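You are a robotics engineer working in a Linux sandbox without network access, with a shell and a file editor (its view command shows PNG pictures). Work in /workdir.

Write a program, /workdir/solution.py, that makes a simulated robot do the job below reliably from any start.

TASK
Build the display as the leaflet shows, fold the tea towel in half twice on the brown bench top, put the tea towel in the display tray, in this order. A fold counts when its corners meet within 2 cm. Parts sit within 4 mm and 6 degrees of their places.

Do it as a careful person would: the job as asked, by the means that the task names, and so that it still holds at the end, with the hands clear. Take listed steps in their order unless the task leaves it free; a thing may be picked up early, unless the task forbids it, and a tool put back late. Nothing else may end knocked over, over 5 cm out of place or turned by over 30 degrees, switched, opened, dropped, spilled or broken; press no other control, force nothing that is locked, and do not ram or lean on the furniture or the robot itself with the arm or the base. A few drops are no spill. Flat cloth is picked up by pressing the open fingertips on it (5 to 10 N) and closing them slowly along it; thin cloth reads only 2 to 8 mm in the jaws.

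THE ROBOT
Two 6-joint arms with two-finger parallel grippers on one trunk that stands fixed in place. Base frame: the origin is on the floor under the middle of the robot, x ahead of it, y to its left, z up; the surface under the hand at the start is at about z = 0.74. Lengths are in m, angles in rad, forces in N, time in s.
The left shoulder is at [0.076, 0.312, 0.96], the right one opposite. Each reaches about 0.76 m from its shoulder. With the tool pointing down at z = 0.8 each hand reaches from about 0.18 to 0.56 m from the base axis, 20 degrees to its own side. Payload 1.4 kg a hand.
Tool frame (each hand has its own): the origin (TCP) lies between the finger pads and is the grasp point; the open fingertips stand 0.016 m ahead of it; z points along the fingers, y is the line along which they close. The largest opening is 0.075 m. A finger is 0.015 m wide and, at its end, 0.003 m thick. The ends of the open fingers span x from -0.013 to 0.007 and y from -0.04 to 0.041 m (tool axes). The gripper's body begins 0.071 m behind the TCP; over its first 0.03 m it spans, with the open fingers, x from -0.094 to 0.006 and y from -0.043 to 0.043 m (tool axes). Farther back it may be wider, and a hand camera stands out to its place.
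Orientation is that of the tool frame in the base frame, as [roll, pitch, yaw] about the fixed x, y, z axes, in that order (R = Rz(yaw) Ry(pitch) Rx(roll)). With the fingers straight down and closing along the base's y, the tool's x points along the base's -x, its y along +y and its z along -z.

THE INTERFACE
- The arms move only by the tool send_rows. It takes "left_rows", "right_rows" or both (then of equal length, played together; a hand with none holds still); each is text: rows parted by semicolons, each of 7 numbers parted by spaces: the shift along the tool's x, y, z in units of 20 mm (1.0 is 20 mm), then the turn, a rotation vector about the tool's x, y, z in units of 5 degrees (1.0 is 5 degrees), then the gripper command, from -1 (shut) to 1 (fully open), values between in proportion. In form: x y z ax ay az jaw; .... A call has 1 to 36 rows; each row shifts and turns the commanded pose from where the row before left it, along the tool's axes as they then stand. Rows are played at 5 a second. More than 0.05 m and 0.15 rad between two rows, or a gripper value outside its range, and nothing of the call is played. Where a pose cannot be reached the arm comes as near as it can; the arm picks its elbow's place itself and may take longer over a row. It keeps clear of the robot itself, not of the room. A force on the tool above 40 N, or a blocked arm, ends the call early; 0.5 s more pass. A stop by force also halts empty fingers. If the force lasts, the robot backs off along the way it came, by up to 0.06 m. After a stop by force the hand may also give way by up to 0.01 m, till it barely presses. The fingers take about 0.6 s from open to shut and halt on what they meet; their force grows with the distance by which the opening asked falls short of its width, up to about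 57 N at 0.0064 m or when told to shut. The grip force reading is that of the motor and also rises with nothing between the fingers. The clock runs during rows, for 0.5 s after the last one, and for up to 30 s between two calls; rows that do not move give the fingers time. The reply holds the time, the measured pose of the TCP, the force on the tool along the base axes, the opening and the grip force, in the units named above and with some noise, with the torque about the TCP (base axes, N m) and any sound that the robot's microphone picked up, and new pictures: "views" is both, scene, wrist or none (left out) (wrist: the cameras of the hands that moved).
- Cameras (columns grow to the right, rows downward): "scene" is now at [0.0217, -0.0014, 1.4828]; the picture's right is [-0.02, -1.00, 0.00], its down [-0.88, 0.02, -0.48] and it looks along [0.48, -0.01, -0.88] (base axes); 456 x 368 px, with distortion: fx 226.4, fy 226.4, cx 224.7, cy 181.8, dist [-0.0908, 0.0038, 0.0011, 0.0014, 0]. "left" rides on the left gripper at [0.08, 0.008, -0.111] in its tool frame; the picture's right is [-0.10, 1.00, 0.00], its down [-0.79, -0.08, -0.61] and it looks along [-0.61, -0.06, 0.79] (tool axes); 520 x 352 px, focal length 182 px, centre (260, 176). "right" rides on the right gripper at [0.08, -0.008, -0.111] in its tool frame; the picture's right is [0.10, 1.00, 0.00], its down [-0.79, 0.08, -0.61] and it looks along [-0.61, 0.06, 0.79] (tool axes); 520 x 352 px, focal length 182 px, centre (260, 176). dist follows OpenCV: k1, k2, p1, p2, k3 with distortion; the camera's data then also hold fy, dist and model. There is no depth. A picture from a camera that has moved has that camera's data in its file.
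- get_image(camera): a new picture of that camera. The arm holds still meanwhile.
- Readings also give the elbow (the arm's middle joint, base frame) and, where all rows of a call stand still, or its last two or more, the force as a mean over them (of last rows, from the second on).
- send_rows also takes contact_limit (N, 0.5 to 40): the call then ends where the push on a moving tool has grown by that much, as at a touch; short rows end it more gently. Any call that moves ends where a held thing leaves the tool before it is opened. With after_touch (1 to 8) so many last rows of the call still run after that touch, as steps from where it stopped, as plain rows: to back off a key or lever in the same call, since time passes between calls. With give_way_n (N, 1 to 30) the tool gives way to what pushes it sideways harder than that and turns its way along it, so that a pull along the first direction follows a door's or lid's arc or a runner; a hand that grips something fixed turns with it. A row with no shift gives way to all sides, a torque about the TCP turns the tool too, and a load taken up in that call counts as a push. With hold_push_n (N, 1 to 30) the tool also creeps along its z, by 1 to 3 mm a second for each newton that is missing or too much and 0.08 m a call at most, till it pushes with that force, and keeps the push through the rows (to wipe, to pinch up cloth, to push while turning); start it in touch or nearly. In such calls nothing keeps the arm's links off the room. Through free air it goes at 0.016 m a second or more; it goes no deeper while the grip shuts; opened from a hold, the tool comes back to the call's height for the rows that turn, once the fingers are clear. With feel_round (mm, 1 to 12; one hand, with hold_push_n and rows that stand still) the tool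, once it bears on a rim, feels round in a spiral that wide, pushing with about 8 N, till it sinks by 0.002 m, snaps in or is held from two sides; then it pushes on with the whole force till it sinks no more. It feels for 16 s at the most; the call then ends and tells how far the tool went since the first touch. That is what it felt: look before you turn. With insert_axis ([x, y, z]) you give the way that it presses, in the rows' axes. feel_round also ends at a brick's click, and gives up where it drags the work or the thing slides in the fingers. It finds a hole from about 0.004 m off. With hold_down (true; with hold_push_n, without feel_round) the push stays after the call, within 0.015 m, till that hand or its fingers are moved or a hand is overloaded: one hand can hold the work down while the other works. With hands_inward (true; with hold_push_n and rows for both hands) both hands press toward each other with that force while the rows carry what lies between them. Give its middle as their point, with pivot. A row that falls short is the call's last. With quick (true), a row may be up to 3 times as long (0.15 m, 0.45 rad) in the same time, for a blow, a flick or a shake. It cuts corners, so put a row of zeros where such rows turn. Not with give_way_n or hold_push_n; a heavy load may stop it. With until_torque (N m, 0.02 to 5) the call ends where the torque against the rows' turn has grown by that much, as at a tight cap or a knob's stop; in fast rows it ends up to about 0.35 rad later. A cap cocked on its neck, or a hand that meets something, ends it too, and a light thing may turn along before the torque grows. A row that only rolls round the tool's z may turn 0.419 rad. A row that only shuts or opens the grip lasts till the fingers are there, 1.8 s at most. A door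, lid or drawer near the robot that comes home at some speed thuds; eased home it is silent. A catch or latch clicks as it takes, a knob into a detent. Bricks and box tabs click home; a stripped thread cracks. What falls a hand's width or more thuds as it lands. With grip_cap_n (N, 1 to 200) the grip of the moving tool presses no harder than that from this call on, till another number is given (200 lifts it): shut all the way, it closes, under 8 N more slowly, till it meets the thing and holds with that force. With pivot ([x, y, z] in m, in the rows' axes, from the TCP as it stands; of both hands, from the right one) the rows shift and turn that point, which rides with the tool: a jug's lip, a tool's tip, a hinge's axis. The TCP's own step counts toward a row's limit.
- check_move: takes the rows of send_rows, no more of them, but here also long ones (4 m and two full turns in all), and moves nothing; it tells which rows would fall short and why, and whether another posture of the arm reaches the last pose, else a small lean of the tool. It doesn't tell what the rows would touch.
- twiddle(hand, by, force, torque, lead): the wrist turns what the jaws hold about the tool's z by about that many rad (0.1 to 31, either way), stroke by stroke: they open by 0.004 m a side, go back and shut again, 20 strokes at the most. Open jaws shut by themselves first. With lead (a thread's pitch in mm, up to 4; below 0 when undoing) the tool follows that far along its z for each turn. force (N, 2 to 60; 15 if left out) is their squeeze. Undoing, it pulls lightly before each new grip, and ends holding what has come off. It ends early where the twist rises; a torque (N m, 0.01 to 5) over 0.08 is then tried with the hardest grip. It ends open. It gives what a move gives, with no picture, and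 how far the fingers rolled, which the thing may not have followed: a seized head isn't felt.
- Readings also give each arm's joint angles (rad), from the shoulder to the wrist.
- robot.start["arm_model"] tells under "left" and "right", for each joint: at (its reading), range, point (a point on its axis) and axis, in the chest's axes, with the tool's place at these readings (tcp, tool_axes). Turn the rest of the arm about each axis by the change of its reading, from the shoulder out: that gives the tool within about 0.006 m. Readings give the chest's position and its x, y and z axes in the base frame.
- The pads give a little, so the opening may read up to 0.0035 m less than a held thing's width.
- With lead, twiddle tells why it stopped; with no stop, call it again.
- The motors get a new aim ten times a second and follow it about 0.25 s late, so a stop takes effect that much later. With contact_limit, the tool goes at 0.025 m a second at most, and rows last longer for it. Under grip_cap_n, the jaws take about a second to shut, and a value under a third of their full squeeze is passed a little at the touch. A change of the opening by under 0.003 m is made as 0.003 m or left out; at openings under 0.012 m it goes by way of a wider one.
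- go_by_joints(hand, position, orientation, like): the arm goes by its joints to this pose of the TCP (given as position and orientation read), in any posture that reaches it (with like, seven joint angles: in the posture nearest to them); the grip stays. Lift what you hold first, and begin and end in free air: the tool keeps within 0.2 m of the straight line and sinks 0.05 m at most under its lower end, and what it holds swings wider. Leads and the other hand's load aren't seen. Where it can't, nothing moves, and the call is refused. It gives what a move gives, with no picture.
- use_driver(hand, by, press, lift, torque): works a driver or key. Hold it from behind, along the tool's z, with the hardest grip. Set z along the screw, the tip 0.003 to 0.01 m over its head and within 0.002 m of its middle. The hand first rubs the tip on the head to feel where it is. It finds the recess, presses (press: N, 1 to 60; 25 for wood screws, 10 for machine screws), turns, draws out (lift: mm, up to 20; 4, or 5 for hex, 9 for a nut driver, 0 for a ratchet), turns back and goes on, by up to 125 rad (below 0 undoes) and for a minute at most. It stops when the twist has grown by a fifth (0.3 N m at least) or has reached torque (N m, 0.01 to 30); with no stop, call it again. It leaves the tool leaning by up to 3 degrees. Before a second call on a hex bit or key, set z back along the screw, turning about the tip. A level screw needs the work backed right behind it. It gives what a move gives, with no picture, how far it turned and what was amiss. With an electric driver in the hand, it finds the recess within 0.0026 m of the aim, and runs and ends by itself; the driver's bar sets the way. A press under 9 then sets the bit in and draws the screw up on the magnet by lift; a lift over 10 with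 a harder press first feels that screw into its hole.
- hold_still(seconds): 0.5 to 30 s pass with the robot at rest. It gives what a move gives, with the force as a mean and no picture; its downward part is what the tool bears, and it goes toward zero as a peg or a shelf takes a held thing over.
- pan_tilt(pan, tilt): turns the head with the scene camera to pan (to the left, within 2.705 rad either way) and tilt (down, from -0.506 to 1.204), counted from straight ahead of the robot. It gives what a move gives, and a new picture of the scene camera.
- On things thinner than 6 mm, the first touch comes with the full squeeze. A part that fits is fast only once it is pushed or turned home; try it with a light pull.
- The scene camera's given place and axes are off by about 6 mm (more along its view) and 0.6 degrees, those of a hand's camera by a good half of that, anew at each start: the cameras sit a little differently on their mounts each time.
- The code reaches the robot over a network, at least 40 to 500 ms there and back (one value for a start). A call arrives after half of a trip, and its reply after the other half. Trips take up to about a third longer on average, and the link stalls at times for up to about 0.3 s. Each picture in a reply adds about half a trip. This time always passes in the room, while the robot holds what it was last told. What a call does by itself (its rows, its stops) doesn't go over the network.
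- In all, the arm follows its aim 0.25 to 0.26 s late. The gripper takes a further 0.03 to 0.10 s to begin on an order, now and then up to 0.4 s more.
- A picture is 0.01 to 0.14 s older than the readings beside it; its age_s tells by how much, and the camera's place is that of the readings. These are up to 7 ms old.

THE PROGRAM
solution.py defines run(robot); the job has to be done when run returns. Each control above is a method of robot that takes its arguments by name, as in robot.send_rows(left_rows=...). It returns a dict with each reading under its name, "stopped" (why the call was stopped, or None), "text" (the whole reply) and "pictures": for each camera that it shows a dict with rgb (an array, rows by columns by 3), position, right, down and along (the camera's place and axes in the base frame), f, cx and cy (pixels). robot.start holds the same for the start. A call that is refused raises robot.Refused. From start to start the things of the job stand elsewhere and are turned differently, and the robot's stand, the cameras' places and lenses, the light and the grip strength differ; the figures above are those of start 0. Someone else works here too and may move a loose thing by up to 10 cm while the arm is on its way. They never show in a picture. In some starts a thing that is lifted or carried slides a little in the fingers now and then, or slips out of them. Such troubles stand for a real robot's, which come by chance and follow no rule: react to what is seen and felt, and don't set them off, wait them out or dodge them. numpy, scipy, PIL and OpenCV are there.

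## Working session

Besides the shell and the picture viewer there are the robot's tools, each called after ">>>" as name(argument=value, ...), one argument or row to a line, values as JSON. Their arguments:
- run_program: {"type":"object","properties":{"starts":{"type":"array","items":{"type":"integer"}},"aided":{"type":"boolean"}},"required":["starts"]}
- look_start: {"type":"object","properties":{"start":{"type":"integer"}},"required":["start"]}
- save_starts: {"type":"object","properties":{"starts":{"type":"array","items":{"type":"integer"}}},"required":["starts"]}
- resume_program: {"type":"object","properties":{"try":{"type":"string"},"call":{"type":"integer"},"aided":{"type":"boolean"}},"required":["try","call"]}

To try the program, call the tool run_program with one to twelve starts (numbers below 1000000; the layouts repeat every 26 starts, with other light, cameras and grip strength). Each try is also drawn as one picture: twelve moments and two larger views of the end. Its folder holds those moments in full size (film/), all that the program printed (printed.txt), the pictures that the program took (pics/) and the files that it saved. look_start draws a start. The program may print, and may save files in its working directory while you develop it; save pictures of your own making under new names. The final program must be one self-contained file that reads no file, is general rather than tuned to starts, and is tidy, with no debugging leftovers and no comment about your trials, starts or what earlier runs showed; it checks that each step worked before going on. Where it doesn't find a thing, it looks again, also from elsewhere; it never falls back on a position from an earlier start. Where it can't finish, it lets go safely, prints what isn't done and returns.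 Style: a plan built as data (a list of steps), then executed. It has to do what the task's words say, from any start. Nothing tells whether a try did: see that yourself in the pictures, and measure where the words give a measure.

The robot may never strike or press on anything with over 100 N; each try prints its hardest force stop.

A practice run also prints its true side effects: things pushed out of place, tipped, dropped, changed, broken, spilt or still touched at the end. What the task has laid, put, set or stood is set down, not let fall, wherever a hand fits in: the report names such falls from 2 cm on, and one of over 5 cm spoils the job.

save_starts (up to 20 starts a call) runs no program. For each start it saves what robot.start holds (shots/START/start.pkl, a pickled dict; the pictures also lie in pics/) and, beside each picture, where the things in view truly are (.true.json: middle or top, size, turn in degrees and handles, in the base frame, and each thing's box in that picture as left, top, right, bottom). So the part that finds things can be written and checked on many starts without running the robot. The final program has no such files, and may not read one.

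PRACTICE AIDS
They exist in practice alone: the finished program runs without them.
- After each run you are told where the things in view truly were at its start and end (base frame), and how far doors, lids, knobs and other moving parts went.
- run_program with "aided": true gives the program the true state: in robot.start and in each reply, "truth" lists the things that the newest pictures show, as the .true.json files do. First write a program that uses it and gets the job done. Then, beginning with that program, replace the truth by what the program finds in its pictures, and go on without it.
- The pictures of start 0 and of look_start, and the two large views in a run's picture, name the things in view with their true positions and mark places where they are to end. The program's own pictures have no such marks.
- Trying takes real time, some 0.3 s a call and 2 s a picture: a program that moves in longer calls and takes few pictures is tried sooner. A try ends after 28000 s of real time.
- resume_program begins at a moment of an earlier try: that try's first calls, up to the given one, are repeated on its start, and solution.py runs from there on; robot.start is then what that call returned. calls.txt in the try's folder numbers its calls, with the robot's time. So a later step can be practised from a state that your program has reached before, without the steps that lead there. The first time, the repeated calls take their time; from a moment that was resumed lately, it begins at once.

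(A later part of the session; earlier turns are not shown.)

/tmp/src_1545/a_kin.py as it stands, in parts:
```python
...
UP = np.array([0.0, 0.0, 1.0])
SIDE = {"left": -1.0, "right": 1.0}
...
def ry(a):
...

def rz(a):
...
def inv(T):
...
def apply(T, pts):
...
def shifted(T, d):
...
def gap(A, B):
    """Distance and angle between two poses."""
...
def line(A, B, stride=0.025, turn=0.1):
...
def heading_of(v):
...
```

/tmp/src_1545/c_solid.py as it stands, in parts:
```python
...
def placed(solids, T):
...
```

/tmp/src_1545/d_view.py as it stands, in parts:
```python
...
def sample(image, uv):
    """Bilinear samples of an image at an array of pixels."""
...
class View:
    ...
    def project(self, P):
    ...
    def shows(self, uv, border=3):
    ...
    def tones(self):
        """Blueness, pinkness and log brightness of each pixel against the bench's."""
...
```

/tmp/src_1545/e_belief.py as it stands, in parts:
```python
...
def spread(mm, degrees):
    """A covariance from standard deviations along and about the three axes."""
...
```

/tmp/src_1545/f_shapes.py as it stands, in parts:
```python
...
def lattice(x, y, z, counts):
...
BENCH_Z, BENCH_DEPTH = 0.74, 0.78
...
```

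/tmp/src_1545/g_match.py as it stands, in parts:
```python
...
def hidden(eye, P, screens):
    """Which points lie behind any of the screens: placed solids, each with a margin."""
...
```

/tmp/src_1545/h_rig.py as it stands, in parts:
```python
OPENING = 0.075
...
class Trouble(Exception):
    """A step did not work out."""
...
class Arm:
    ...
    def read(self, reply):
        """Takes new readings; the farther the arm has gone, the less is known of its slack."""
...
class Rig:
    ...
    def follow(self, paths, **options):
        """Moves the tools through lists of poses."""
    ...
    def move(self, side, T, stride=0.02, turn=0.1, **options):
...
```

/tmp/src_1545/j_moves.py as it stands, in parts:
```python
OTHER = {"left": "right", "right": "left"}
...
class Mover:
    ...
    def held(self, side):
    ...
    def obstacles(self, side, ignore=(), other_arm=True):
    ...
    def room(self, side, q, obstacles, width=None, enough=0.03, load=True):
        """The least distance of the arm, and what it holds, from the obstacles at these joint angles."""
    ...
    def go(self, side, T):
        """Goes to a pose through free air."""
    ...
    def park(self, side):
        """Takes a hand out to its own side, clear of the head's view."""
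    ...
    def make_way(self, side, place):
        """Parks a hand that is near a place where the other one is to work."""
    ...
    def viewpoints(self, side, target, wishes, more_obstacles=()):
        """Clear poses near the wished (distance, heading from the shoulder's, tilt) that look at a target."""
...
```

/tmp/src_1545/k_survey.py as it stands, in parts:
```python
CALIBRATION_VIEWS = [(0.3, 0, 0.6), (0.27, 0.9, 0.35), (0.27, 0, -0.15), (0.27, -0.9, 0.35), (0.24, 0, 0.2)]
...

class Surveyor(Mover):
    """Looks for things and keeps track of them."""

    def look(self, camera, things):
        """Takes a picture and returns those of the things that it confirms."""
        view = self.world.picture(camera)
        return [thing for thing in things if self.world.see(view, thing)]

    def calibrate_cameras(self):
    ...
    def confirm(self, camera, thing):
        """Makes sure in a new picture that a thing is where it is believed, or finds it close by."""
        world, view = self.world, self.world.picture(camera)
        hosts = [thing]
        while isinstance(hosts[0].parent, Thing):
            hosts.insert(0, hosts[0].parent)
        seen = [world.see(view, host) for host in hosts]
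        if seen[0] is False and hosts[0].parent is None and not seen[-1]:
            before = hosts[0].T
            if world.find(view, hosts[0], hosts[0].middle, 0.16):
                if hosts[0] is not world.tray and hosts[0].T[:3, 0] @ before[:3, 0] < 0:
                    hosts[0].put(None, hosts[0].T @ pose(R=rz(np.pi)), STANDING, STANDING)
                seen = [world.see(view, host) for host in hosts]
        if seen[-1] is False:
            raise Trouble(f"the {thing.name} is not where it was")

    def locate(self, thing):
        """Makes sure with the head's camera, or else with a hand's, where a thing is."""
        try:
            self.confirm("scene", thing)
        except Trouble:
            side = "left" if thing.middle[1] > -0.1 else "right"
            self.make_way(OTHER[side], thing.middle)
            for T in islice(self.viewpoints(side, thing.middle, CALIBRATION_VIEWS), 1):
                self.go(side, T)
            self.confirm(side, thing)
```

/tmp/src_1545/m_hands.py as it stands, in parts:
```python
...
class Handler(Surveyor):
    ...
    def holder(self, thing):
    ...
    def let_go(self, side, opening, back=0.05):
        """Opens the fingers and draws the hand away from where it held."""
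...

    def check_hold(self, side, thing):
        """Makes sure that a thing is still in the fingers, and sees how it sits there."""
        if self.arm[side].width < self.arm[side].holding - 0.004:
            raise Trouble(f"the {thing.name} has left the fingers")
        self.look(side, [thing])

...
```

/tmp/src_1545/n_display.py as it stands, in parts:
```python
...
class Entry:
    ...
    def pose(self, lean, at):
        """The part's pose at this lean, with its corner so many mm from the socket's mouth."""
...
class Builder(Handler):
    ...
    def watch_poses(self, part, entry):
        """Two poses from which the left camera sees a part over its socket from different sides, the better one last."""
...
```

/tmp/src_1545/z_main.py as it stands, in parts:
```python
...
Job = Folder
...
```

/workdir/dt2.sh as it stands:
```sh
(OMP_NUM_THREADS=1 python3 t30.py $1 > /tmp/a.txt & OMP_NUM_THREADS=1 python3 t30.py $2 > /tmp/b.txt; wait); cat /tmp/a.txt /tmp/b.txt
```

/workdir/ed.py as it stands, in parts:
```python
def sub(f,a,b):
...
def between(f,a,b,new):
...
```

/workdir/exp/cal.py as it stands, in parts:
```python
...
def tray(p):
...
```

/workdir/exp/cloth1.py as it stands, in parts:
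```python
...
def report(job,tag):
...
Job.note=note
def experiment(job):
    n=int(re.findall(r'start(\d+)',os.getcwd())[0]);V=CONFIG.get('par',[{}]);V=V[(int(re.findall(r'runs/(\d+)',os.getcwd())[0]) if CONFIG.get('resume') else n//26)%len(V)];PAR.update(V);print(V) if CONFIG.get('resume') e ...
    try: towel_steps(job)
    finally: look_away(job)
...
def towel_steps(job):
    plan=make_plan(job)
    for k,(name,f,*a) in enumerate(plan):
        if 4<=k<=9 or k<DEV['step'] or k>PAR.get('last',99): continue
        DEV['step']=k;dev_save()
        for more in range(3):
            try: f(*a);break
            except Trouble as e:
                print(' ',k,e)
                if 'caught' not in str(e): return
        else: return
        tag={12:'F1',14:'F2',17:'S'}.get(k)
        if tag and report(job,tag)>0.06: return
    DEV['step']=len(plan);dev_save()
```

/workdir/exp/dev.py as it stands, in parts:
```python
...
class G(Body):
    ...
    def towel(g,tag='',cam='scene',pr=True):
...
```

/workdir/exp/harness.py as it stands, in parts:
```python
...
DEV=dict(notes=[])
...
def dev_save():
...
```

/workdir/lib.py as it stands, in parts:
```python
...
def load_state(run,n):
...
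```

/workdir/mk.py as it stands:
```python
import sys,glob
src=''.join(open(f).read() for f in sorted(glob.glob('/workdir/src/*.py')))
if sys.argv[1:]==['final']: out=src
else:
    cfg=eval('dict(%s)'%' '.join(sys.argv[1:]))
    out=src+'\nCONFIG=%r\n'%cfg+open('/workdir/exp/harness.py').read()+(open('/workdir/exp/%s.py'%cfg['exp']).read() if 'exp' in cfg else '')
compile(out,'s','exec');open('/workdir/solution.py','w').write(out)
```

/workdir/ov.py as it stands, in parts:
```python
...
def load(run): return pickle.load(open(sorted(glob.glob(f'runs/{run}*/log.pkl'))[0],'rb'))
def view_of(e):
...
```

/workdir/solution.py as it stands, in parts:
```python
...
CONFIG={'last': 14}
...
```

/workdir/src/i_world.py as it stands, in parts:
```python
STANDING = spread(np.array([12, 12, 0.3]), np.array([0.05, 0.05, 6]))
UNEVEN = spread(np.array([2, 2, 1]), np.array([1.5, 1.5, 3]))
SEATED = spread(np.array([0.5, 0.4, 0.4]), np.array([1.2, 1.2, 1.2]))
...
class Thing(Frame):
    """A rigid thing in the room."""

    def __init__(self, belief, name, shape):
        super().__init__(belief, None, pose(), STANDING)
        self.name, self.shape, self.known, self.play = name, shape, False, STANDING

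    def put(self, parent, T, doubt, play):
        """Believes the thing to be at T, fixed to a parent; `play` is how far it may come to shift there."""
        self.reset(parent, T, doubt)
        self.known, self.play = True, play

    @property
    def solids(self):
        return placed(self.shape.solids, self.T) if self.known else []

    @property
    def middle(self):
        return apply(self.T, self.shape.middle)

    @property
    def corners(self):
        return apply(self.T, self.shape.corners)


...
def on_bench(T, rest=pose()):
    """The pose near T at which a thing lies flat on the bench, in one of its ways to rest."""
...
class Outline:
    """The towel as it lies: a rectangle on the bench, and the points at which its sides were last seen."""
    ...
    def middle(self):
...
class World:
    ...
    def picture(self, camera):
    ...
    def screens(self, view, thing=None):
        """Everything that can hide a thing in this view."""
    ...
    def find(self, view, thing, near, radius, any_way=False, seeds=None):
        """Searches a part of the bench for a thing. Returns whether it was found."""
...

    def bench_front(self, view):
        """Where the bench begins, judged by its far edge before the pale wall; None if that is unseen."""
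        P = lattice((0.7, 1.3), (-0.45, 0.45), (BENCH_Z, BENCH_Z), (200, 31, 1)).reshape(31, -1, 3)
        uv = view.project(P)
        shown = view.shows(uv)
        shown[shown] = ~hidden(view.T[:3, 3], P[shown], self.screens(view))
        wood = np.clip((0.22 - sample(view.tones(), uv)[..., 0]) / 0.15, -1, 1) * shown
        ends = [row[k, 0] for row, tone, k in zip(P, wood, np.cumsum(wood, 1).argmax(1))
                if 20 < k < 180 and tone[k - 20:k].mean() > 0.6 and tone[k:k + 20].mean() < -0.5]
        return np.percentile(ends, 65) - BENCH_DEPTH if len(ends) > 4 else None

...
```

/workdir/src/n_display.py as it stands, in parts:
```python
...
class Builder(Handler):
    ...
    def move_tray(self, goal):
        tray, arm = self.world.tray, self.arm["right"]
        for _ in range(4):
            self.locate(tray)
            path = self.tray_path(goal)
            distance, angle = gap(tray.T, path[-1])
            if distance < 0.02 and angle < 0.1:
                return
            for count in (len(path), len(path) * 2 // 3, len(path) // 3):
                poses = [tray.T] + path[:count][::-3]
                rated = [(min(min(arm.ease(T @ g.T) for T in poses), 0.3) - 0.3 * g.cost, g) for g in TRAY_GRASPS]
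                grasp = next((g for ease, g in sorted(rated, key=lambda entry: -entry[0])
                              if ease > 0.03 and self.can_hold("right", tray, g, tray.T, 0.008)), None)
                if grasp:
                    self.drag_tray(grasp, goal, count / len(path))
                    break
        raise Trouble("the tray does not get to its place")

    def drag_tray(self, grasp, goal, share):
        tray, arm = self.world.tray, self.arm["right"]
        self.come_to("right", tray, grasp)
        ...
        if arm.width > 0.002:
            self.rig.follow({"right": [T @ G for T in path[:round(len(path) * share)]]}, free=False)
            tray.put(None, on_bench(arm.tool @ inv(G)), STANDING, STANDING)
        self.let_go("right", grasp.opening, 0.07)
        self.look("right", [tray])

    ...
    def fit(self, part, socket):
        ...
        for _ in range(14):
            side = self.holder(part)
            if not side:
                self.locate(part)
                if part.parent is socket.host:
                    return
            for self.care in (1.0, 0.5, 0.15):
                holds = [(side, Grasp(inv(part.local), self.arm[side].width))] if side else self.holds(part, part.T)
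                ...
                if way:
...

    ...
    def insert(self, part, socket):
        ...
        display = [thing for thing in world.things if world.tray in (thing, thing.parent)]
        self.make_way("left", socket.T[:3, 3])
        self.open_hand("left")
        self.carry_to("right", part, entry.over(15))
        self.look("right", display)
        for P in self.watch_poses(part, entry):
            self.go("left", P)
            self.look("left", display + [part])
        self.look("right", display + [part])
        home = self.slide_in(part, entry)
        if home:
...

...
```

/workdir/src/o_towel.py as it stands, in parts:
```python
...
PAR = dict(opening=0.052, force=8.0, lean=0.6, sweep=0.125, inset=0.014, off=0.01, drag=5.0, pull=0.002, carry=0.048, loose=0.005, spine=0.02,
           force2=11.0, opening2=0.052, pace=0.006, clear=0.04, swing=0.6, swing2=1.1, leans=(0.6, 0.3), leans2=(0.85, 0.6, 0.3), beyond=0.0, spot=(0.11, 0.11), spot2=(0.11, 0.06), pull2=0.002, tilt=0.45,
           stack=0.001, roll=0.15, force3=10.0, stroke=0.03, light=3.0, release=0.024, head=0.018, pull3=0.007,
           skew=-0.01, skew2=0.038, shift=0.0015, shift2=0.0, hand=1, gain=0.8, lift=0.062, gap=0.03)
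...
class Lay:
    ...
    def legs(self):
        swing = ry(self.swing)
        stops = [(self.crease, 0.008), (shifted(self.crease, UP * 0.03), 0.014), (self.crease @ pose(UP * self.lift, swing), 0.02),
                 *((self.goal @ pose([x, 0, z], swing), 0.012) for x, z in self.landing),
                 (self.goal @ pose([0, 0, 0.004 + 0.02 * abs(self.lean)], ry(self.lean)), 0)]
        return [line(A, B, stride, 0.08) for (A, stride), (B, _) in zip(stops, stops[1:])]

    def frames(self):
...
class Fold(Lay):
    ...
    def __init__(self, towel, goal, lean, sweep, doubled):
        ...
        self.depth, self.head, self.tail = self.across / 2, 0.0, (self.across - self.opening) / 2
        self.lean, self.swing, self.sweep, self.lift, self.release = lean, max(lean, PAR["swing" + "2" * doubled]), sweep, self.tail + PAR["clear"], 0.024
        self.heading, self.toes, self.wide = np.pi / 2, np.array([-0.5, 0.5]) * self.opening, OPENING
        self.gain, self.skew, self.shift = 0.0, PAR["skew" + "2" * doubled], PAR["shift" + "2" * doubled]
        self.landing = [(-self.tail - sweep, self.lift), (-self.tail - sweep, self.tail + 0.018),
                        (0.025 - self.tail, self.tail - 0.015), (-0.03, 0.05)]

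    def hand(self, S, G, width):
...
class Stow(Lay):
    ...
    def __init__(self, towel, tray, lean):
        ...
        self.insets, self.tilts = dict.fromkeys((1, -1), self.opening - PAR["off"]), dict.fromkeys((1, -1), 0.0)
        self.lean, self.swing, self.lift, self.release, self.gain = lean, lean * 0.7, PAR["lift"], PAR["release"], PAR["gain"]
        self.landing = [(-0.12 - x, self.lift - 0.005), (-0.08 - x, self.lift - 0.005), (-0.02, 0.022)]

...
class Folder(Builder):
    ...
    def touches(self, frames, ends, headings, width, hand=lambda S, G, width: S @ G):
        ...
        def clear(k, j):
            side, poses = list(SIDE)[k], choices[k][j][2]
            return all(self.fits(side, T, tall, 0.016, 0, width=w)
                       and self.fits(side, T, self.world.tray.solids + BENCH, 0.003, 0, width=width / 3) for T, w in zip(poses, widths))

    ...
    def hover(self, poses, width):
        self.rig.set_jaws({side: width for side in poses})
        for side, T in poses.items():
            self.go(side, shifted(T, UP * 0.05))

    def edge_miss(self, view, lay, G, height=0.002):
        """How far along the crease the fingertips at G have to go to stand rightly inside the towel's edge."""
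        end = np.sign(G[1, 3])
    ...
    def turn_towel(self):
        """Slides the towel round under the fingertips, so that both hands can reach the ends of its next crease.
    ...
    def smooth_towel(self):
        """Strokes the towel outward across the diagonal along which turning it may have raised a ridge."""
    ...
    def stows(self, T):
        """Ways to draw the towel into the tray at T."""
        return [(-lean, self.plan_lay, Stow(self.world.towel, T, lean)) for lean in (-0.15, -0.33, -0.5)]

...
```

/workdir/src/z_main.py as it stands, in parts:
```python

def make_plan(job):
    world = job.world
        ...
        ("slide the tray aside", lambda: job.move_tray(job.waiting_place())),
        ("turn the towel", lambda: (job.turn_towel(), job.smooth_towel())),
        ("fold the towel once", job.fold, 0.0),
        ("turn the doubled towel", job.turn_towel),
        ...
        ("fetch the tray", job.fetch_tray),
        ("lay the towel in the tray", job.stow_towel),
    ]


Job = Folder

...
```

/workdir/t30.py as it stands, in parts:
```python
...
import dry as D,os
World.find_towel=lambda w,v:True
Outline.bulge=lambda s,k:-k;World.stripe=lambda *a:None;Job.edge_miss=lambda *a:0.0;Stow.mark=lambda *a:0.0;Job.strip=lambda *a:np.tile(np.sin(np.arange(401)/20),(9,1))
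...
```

```bash
cd /workdir && cat > e1.py <<'E'
from ed import *
f='src/o_towel.py'
between(f,'''        swing = ry(self.swing)
''','''        return [line(A, B''','''        stops = [(self.crease, 0.008), (shifted(self.crease, UP * 0.03), 0.014),
                 (self.crease @ pose(UP * self.lift, ry(self.landing[0][2])), 0.02),
                 *((self.goal @ pose([x, 0, z], ry(lean)), 0.012) for x, z, lean in self.landing),
                 (self.goal @ pose([0, 0, 0.004 + 0.02 * abs(self.lean)], ry(self.lean)), 0)]
''')
sub(f,'''self.lean, self.swing, self.sweep, self.lift, self.release = lean, max(lean, PAR["swing" + "2" * doubled]), sweep,''','''self.lean, self.sweep, self.lift, self.release = lean, sweep,''')
sub(f,'''        self.landing = [(-self.tail - sweep, self.lift), (-self.tail - sweep, self.tail + 0.018),
                        (0.025 - self.tail, self.tail - 0.015), (-0.03, 0.05)]
''','''        swing = max(lean, PAR["swing" + "2" * doubled])
        self.landing = [(-self.tail - sweep, self.lift, swing), (-self.tail - sweep, self.tail + 0.018, swing),
                        (0.025 - self.tail, self.tail - 0.015, swing), (-0.03, 0.05, swing)]
''')
sub(f,'''self.lean, self.swing, self.lift, self.release, self.gain = lean, lean * 0.7, PAR''','''self.lean, self.lift, self.release, self.gain = lean, PAR''')
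sub(f,'''[(-0.12 - x, self.lift - 0.005), (-0.08 - x, self.lift - 0.005), (-0.02, 0.022)]''','''[(-0.12 - x, self.lift - 0.005, 0.3 * lean), (-0.08 - x, self.lift - 0.005, 0.4 * lean), (-0.02, 0.022, lean)]''')
sub(f,'for lean in (-0.15, -0.33, -0.5)','for lean in (-0.2, -0.35, -0.5, -0.65)')
sub(f,'T, tall, 0.016, 0, width=w)','T, tall, 0.012, 0, width=w)')
sub(f,'''        for side, T in poses.items():
            self.go(side, shifted(T, UP * 0.05))
''','''        for side, T in poses.items():
            self.go(side, shifted(T, UP * 0.05))
        if self.world.towel_moved(self.world.picture("scene")):
            raise Trouble("the towel is not where it was")
''')
f='src/i_world.py'
sub(f,'''    def bench_front(self, view):''','''    def towel_moved(self, view):
        """Whether the picture shows bench where the towel is believed to be, or cloth round it."""
        local = lattice((-0.7, 0.7), (-0.7, 0.7), (0, 0), (60, 60, 1)) * np.r_[self.towel.size, 0]
        inside, P = (self.towel.size / 2 - np.abs(local[:, :2])).min(1), apply(self.towel.T, local)
        uv = view.project(P)
        shown = view.shows(uv) & ~hidden(view.T[:3, 3], P, self.screens(view)) & (P[:, 0] > self.front + 0.01)
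        cloth = sample(view.tones(), uv)[..., 0] > 0.3
        return bool(((inside > 0.015) & ~cloth & shown).sum() > 0.04 * ((inside > 0) & shown).sum())

    def bench_front(self, view):''')
sub(f,'''Whether the picture shows bench where the towel is believed to be, or cloth round it.''','''Whether the picture shows bare bench where the towel is believed to be.''')
sub(f,'lattice((-0.7, 0.7), (-0.7, 0.7), (0, 0), (60, 60, 1))','lattice((-0.5, 0.5), (-0.5, 0.5), (0, 0), (50, 50, 1))')
sub(f,'''((inside > 0) & shown).sum())''','''shown.sum())''')
sub(f,'''    @property
    def solids(self):
        return placed(self.shape.solids, self.T) if''','''    def lose(self):
        self.put(None, self.T, STANDING, STANDING)
        self.known = False

    @property
    def solids(self):
        return placed(self.shape.solids, self.T) if''')
sub(f,'UNEVEN = spread(np.array([2, 2, 1]),','UNEVEN = spread(np.array([2, 2, 2]),')
f='src/n_display.py'
sub(f,'''            if distance < 0.02 and angle < 0.1:
''','''            if distance + 0.2 * angle < 0.02 + 0.008 * attempt:
''')
sub(f,'''        for _ in range(4):
            self.locate(tray)''','''        for attempt in range(5):
            self.locate(tray)''')
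sub(f,'''            self.rig.follow({"right": [T @ G for T in path[:round(len(path) * share)]]}, free=False)
            tray.put(None, on_bench(arm.tool @ inv(G)), STANDING, STANDING)
''','''            path = path[:round(len(path) * share)]
            aims = [T @ G for T in path]
            for _ in range(2):
                self.rig.follow({"right": aims}, free=False)
                tray.put(None, on_bench(arm.tool @ inv(G)), STANDING, STANDING)
                if not self.look("right", [tray]) or gap(tray.T, path[-1])[0] > 0.04 or self.rig.stopped:
                    break
                aims, G = line(aims[-1], path[-1] @ inv(on_bench(tray.T)) @ aims[-1], 0.008, 0.03), inv(on_bench(tray.T)) @ arm.tool
            self.rig.move("right", arm.tool, free=False)
''')
sub(f,'''        self.look("right", display)
        for P in self.watch_poses(part, entry):
            self.go("left", P)
            self.look("left", display + [part])
        self.look("right", display + [part])
''','''        seen = self.look("right", display)
        for P in self.watch_poses(part, entry):
            self.go("left", P)
            seen += self.look("left", display + [part])
        seen += self.look("right", display + [part])
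        self.check_width("right", part)
        if socket.host not in seen:
            raise Trouble(f"the {socket.host.name} is not where it was")
''')
sub(f,'''            side = self.holder(part)
            if not side:
                self.locate(part)
                if part.parent is socket.host:
                    return
''','''            side = self.holder(part)
            if not side:
                self.locate(part)
                if part.parent is socket.host:
                    return
''')
f='src/m_hands.py'
sub(f,'''    def check_hold(self, side, thing):
        """Makes sure that a thing is still in the fingers, and sees how it sits there."""
        if self.arm[side].width < self.arm[side].holding - 0.004:
            raise Trouble(f"the {thing.name} has left the fingers")
''','''    def check_width(self, side, thing):
        if self.arm[side].width < min(self.arm[side].holding - 0.004, 0.004):
            thing.lose()
            raise Trouble(f"the {thing.name} has left the fingers")

    def check_hold(self, side, thing):
        """Makes sure that a thing is still in the fingers, and sees how it sits there."""
        self.check_width(side, thing)
''')
f='src/k_survey.py'
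between(f,'''    def locate(self, thing):''',None,'''    def look_closely(self, target, wishes):
        """Takes the nearer hand to where it sees a place well. Returns which hand that is."""
        side = "left" if target[1] > -0.1 or self.held("right") else "right"
        self.make_way(OTHER[side], target)
        for T in islice(self.viewpoints(side, target, wishes), 1):
            self.go(side, T)
        return side

    def locate(self, thing):
        """Makes sure with the head's camera, or else with a hand's, where a thing is."""
        for camera in ("scene", None) if thing.known else ():
            try:
                return self.confirm(camera or self.look_closely(thing.middle, CALIBRATION_VIEWS), thing)
            except Missing:
                continue
        self.search(thing)

    def search(self, thing):
        """Looks for a lost thing round where it was, and then all over the bench."""
        world, last = self.world, np.r_[thing.middle[:2], BENCH_Z]
        places = lattice((world.front + 0.15, world.front + 0.42), (-0.48, 0.48), (BENCH_Z, BENCH_Z), (2, 4, 1))
        for place in [last, *sorted(places, key=lambda place: np.linalg.norm(place - last))]:
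            thing.lose()
            camera = self.look_closely(place, [(0.33, heading, 0.25) for heading in (0, 0.6, -0.6)])
            if world.find(world.picture(camera), thing, place, 0.3, any_way=True):
                if self.look(self.look_closely(thing.middle, CALIBRATION_VIEWS[1:]), [thing]):
                    return
        thing.lose()
        raise Trouble(f"the {thing.name} is not to be found")
''')
sub(f,'''            raise Trouble(f"the {thing.name} is not where it was")''','''            raise Missing(f"the {thing.name} is not where it was")''')
sub(f,'''class Surveyor(Mover):''','''class Missing(Trouble):
    """A thing is not seen where it was believed to be."""


class Surveyor(Mover):''')
f='src/z_main.py'
sub(f,'''        ("turn the towel", lambda: (job.turn_towel(), job.smooth_towel())),
''','''        ("turn the towel", job.turn_towel),
        ("smooth the towel", job.smooth_towel),
''')
sub(f,'''        ("lay the towel in the tray", job.stow_towel),
''','''        ("lay the towel in the tray", job.stow_towel),
        ("take the hands away", job.recover),
''')
between(f,'Job = Folder',None,'''class Job(Folder):
    """The whole job, and the ways out of trouble."""

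    def recover(self):
        """Frees the empty hands from whatever they touch and takes them out of the way."""
        for side, arm in self.arm.items():
            for thing in self.held(side):
                if arm.width < 0.002:
                    thing.lose()
            if not self.held(side) and self.room(side, arm.q, self.obstacles(side)) < 0.015:
                self.let_go(side, min(OPENING, arm.width + 0.02))
        for side in SIDE:
            if not self.held(side):
                self.park(side)
        self.look("scene", self.world.things)


def carry_out(job, entry):
    """Tries a step a few times. Returns whether it worked."""
    name, action, *arguments = entry
    for attempt in range(ATTEMPTS):
        try:
            if attempt:
                job.recover()
            action(*arguments)
            return True
        except (Trouble, job.rig.robot.Refused) as trouble:
            print(f"Trouble when trying to {name}: {trouble}")
    return False
''')
sub(f,'''def make_plan(job):''','''ATTEMPTS = 5


def make_plan(job):''')
sub('src/n_display.py','''        self.make_way("left", socket.T[:3, 3])
''','''        self.confirm("scene", world.tray)
        self.make_way("left", socket.T[:3, 3])
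''')
E
python3 e1.py; cat > exp/full.py <<'E'
exec(open('/workdir/exp/cloth1.py').read().split('def experiment')[0]) if False else None
E
python3 - <<'E'
s=open('/workdir/exp/cloth1.py').read()
head=s.split('def experiment')[0]
open('/workdir/exp/cloth1.py','w').write(s.replace('{12:\'F1\',14:\'F2\',17:\'S\'}','{13:\'F1\',15:\'F2\',18:\'S\'}'))
open('/workdir/exp/full.py','w').write(head+'''
def display_errors():
    tr=DEV['spy'].truth or [];y=[t for t in tr if t['name']=='display tray' and 'centre' in t]
    if not y: return print('  display unseen')
    y=y[0];out=[]
    for t in tr:
        if t['name'] in ('sign post','dark green sign','cream label block','little woven hoop'):
            p=(np.array(t['centre'])-y['centre'])@rz(np.radians(y['yaw']))*1000
            out.append('%s %.0f,%.0f,%.0f %s/%s'%(t['name'].split()[-1][0] if 'label' not in t['name'] else 'l',*p,'' if 'post' in t['name'] else '%.0f'%((t['yaw']-y['yaw']+90)%180-90),t.get('tilt','')))
    print('  D',' | '.join(out))
def experiment(job):
    n=int(re.findall(r'start(\\d+)',os.getcwd())[0]);V=CONFIG.get('par',[{}]);PAR.update(V[n//26%len(V)])
    try:
        for k,entry in enumerate(make_plan(job)):
            if k<DEV['step'] or k>CONFIG.get('last',99) or k in CONFIG.get('skip',()): continue
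            DEV['step']=k;dev_save();print('%d:%d'%(k,DEV['spy'].n),end=' ') if k>3 else 0
            if not carry_out(job,entry): break
            tag={13:'F1',15:'F2',18:'S'}.get(k)
            if tag and DEV['spy'].truth and report(job,tag)>0.07: break
            if k in (9,19): job.world.picture('scene');display_errors()
        else: DEV['step']=99;dev_save()
    finally: job.rig.robot.pan_tilt(pan=2.6,tilt=-0.5)
''')
E
python3 mk.py "exp='full',verbose=0" && time sh dt2.sh "0 2" "1 10"; OMP_NUM_THREADS=1 python3 dry.py 1 5
```

```text
0 | d | l0 r17[0.44 0.  ] 180 oh8/3 j4 FAIL AttributeError("'str' object has no attribute 'project'")towel_moved < hover < stroke < slide_towel < turn_towel 0s
2 | d | l33 r17[0.44 0.  ] 180 oh8/3 j11 FAIL AttributeError("'str' object has no attribute 'project'")towel_moved < hover < stroke < slide_towel < turn_towel 0s
1 | d | l39 r17[0.44 0.  ] -180 oh10/8 j7 FAIL AttributeError("'str' object has no attribute 'project'")towel_moved < hover < stroke < slide_towel < turn_towel 0s
10 | d | l0 r17[0.42 0.  ] -180 oh6/1 j4 FAIL AttributeError("'str' object has no attribute 'project'")towel_moved < hover < stroke < slide_towel < turn_towel 1s
5 | d | pL sL pR i | pL h i | pL h i i | pL sL pR i | pL h i | d | FAIL AttributeError("'str' object has no attribute 'project'")cloth_map < find_towel < view_towel < turn_towel < dry 13s
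real	0m1.794s
user	0m3.055s
sys	0m0.155s
```

```bash
cd /workdir && cat > e1.py <<'E'
from ed import *
sub('src/m_hands.py','''        if self.arm[side].width < min(self.arm[side].holding - 0.004, 0.004):
            thing.lose()
            raise Trouble(f"the {thing.name} has left the fingers")
''','''        if self.arm[side].width < max(self.arm[side].holding - 0.004, 0.002):
            raise Trouble(f"the {thing.name} has slipped in the fingers")
''')
E
python3 e1.py; sed -i 's/^World.find_towel=lambda w,v:True/World.find_towel=lambda w,v:True;World.towel_moved=lambda *a:False/' t30.py; python3 mk.py "exp='full',verbose=0" && time sh dt2.sh "0 2 12" "1 10 5"; cat > t84.py <<'E'
from ov import *
import glob
# towel_moved on scene pictures with a believed towel
for s in (156,183,207):
    L=load('050_start%d'%s);job,k=load_state('050_start%d'%s,6);w=job.world;out=[]
    for e in L:
        if e['cam']=='scene' and e['towel'] is not None and e['n']>27:
            O=e['towel'];a,b=O[1]-O[0],O[2]-O[0];w.front=0.25
            v=view_of(e);w.screens=lambda *a:[];r=[]
            for d in (0,0.02,0.03,0.05):
                w.towel=Outline(pose(O.mean(0)+(0,d,0),rz(heading_of(a))),(np.linalg.norm(a),np.linalg.norm(b)));r.append(int(w.towel_moved(v)))
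            out.append(''.join(map(str,r)))
    print(s,*out)
E
python3 t84.py
```

```text
0 | d | l0 r17[0.44 0.  ] 180 oh8/3 j4 | | [0.33 0.  ] -0 l17 r26 L0.6 s125 | l17 r0[0.43 0.  ] 0 oh0/-3 j1 | [0.42 0.  ] -0 l26 r26 L0.8 s125 | l26 r33[0.58 0.  ] 90 oh-18/-26 j11 | d d | [0.29 0.  ] -0 l9 r17 L-0.2 s0 | 8s
2 | d | l33 r17[0.44 0.  ] 180 oh8/3 j11 | | [ 0.33 -0.04] -0 l39 r17 L0.6 s125 | l26 r0[0.43 0.  ] 0 oh0/-3 j6 | [0.42 0.  ] -0 l33 r26 L0.8 s125 | l26 r26[0.58 0.  ] 90 oh-18/-26 j11 | d d | [0.29 0.  ] -0 l17 r9 L-0.2 s0 | 8s
12 | d | l0 r0[0.42 0.  ] 180 oh6/1 j13 | | [ 0.33 -0.04] -0 l26 r17 L0.6 s125 | l17 r0[0.43 0.  ] 0 oh-5/-8 j2 | [0.39 0.04] -0 l17 r17 L0.8 s125 | l17 r26[0.56 0.  ] 90 oh-20/-29 j11 | d d | [0.28 0.  ] -0 l9 r17 L-0.3 s0 | 9s
1 | d | l39 r17[0.44 0.  ] -180 oh10/8 j7 | | [0.32 0.  ] -0 l17 r17 L0.6 s125 | l26 r0[0.44 0.  ] 0 oh5/1 j0 | [0.41 0.  ] -0 l26 r26 L0.8 s125 | l26 r33[0.59 0.  ] 90 oh-12/-22 j11 | d d | [0.31 0.  ] -0 l17 r26 L-0.2 s0 | 6s
10 | d | l0 r17[0.42 0.  ] -180 oh6/1 j4 | | [ 0.33 -0.08] -0 l43 r9 L0.6 s125 | l26 r0[0.43 0.  ] 0 oh-5/-8 j3 | [0.39 0.  ] 14 l9 r26 L0.8 s125 | l26 r26[0.56 0.  ] 90 oh-17/-29 j11 | d d | [0.28 0.  ] -0 l9 r17 L-0.3 s0 | 18s
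5 | d | l26 r17[0.44 0.  ] 180 oh8/3 j13 | | [0.33 0.  ] -0 l33 r9 L0.6 s125 | l26 r0[0.43 0.  ] 0 oh0/-3 j1 | [0.42 0.  ] -0 l33 r26 L0.8 s125 | l26 r26[0.58 0.  ] 90 oh-18/-26 j11 | d d | [0.29 0.  ] -0 l17 r9 L-0.2 s0 | 5s
156 0011 0001 0001 0011 0011 0001 0011 0011
183 0001 0001 0001 0001 0011 0011 0001 0011 0011
real	0m30.397s
user	0m55.459s
sys	0m0.156s
Traceback (most recent call last):
  File "/workdir/t84.py", line 5, in <module>
    L=load('050_start%d'%s);job,k=load_state('050_start%d'%s,6);w=job.world;out=[]
                                  ~~~~~~~~~~^^^^^^^^^^^^^^^^^^^
  File "/workdir/lib.py", line 17, in load_state
    return U(open(glob.glob(f'/workdir/runs/{run}*/state_{n}.pkl')[0],'rb')).load()
                  ~~~~~~~~~~~~~~~~~~~~~~~~~~~~~~~~~~~~~~~~~~~~~~~~^^^
IndexError: list index out of range
```

```bash
cd /workdir && python3 mk.py "exp='full',verbose=0,par=[{},dict(beyond=0.1)]" && cp -r src /tmp/src_1700
```

```text
(no output)
```

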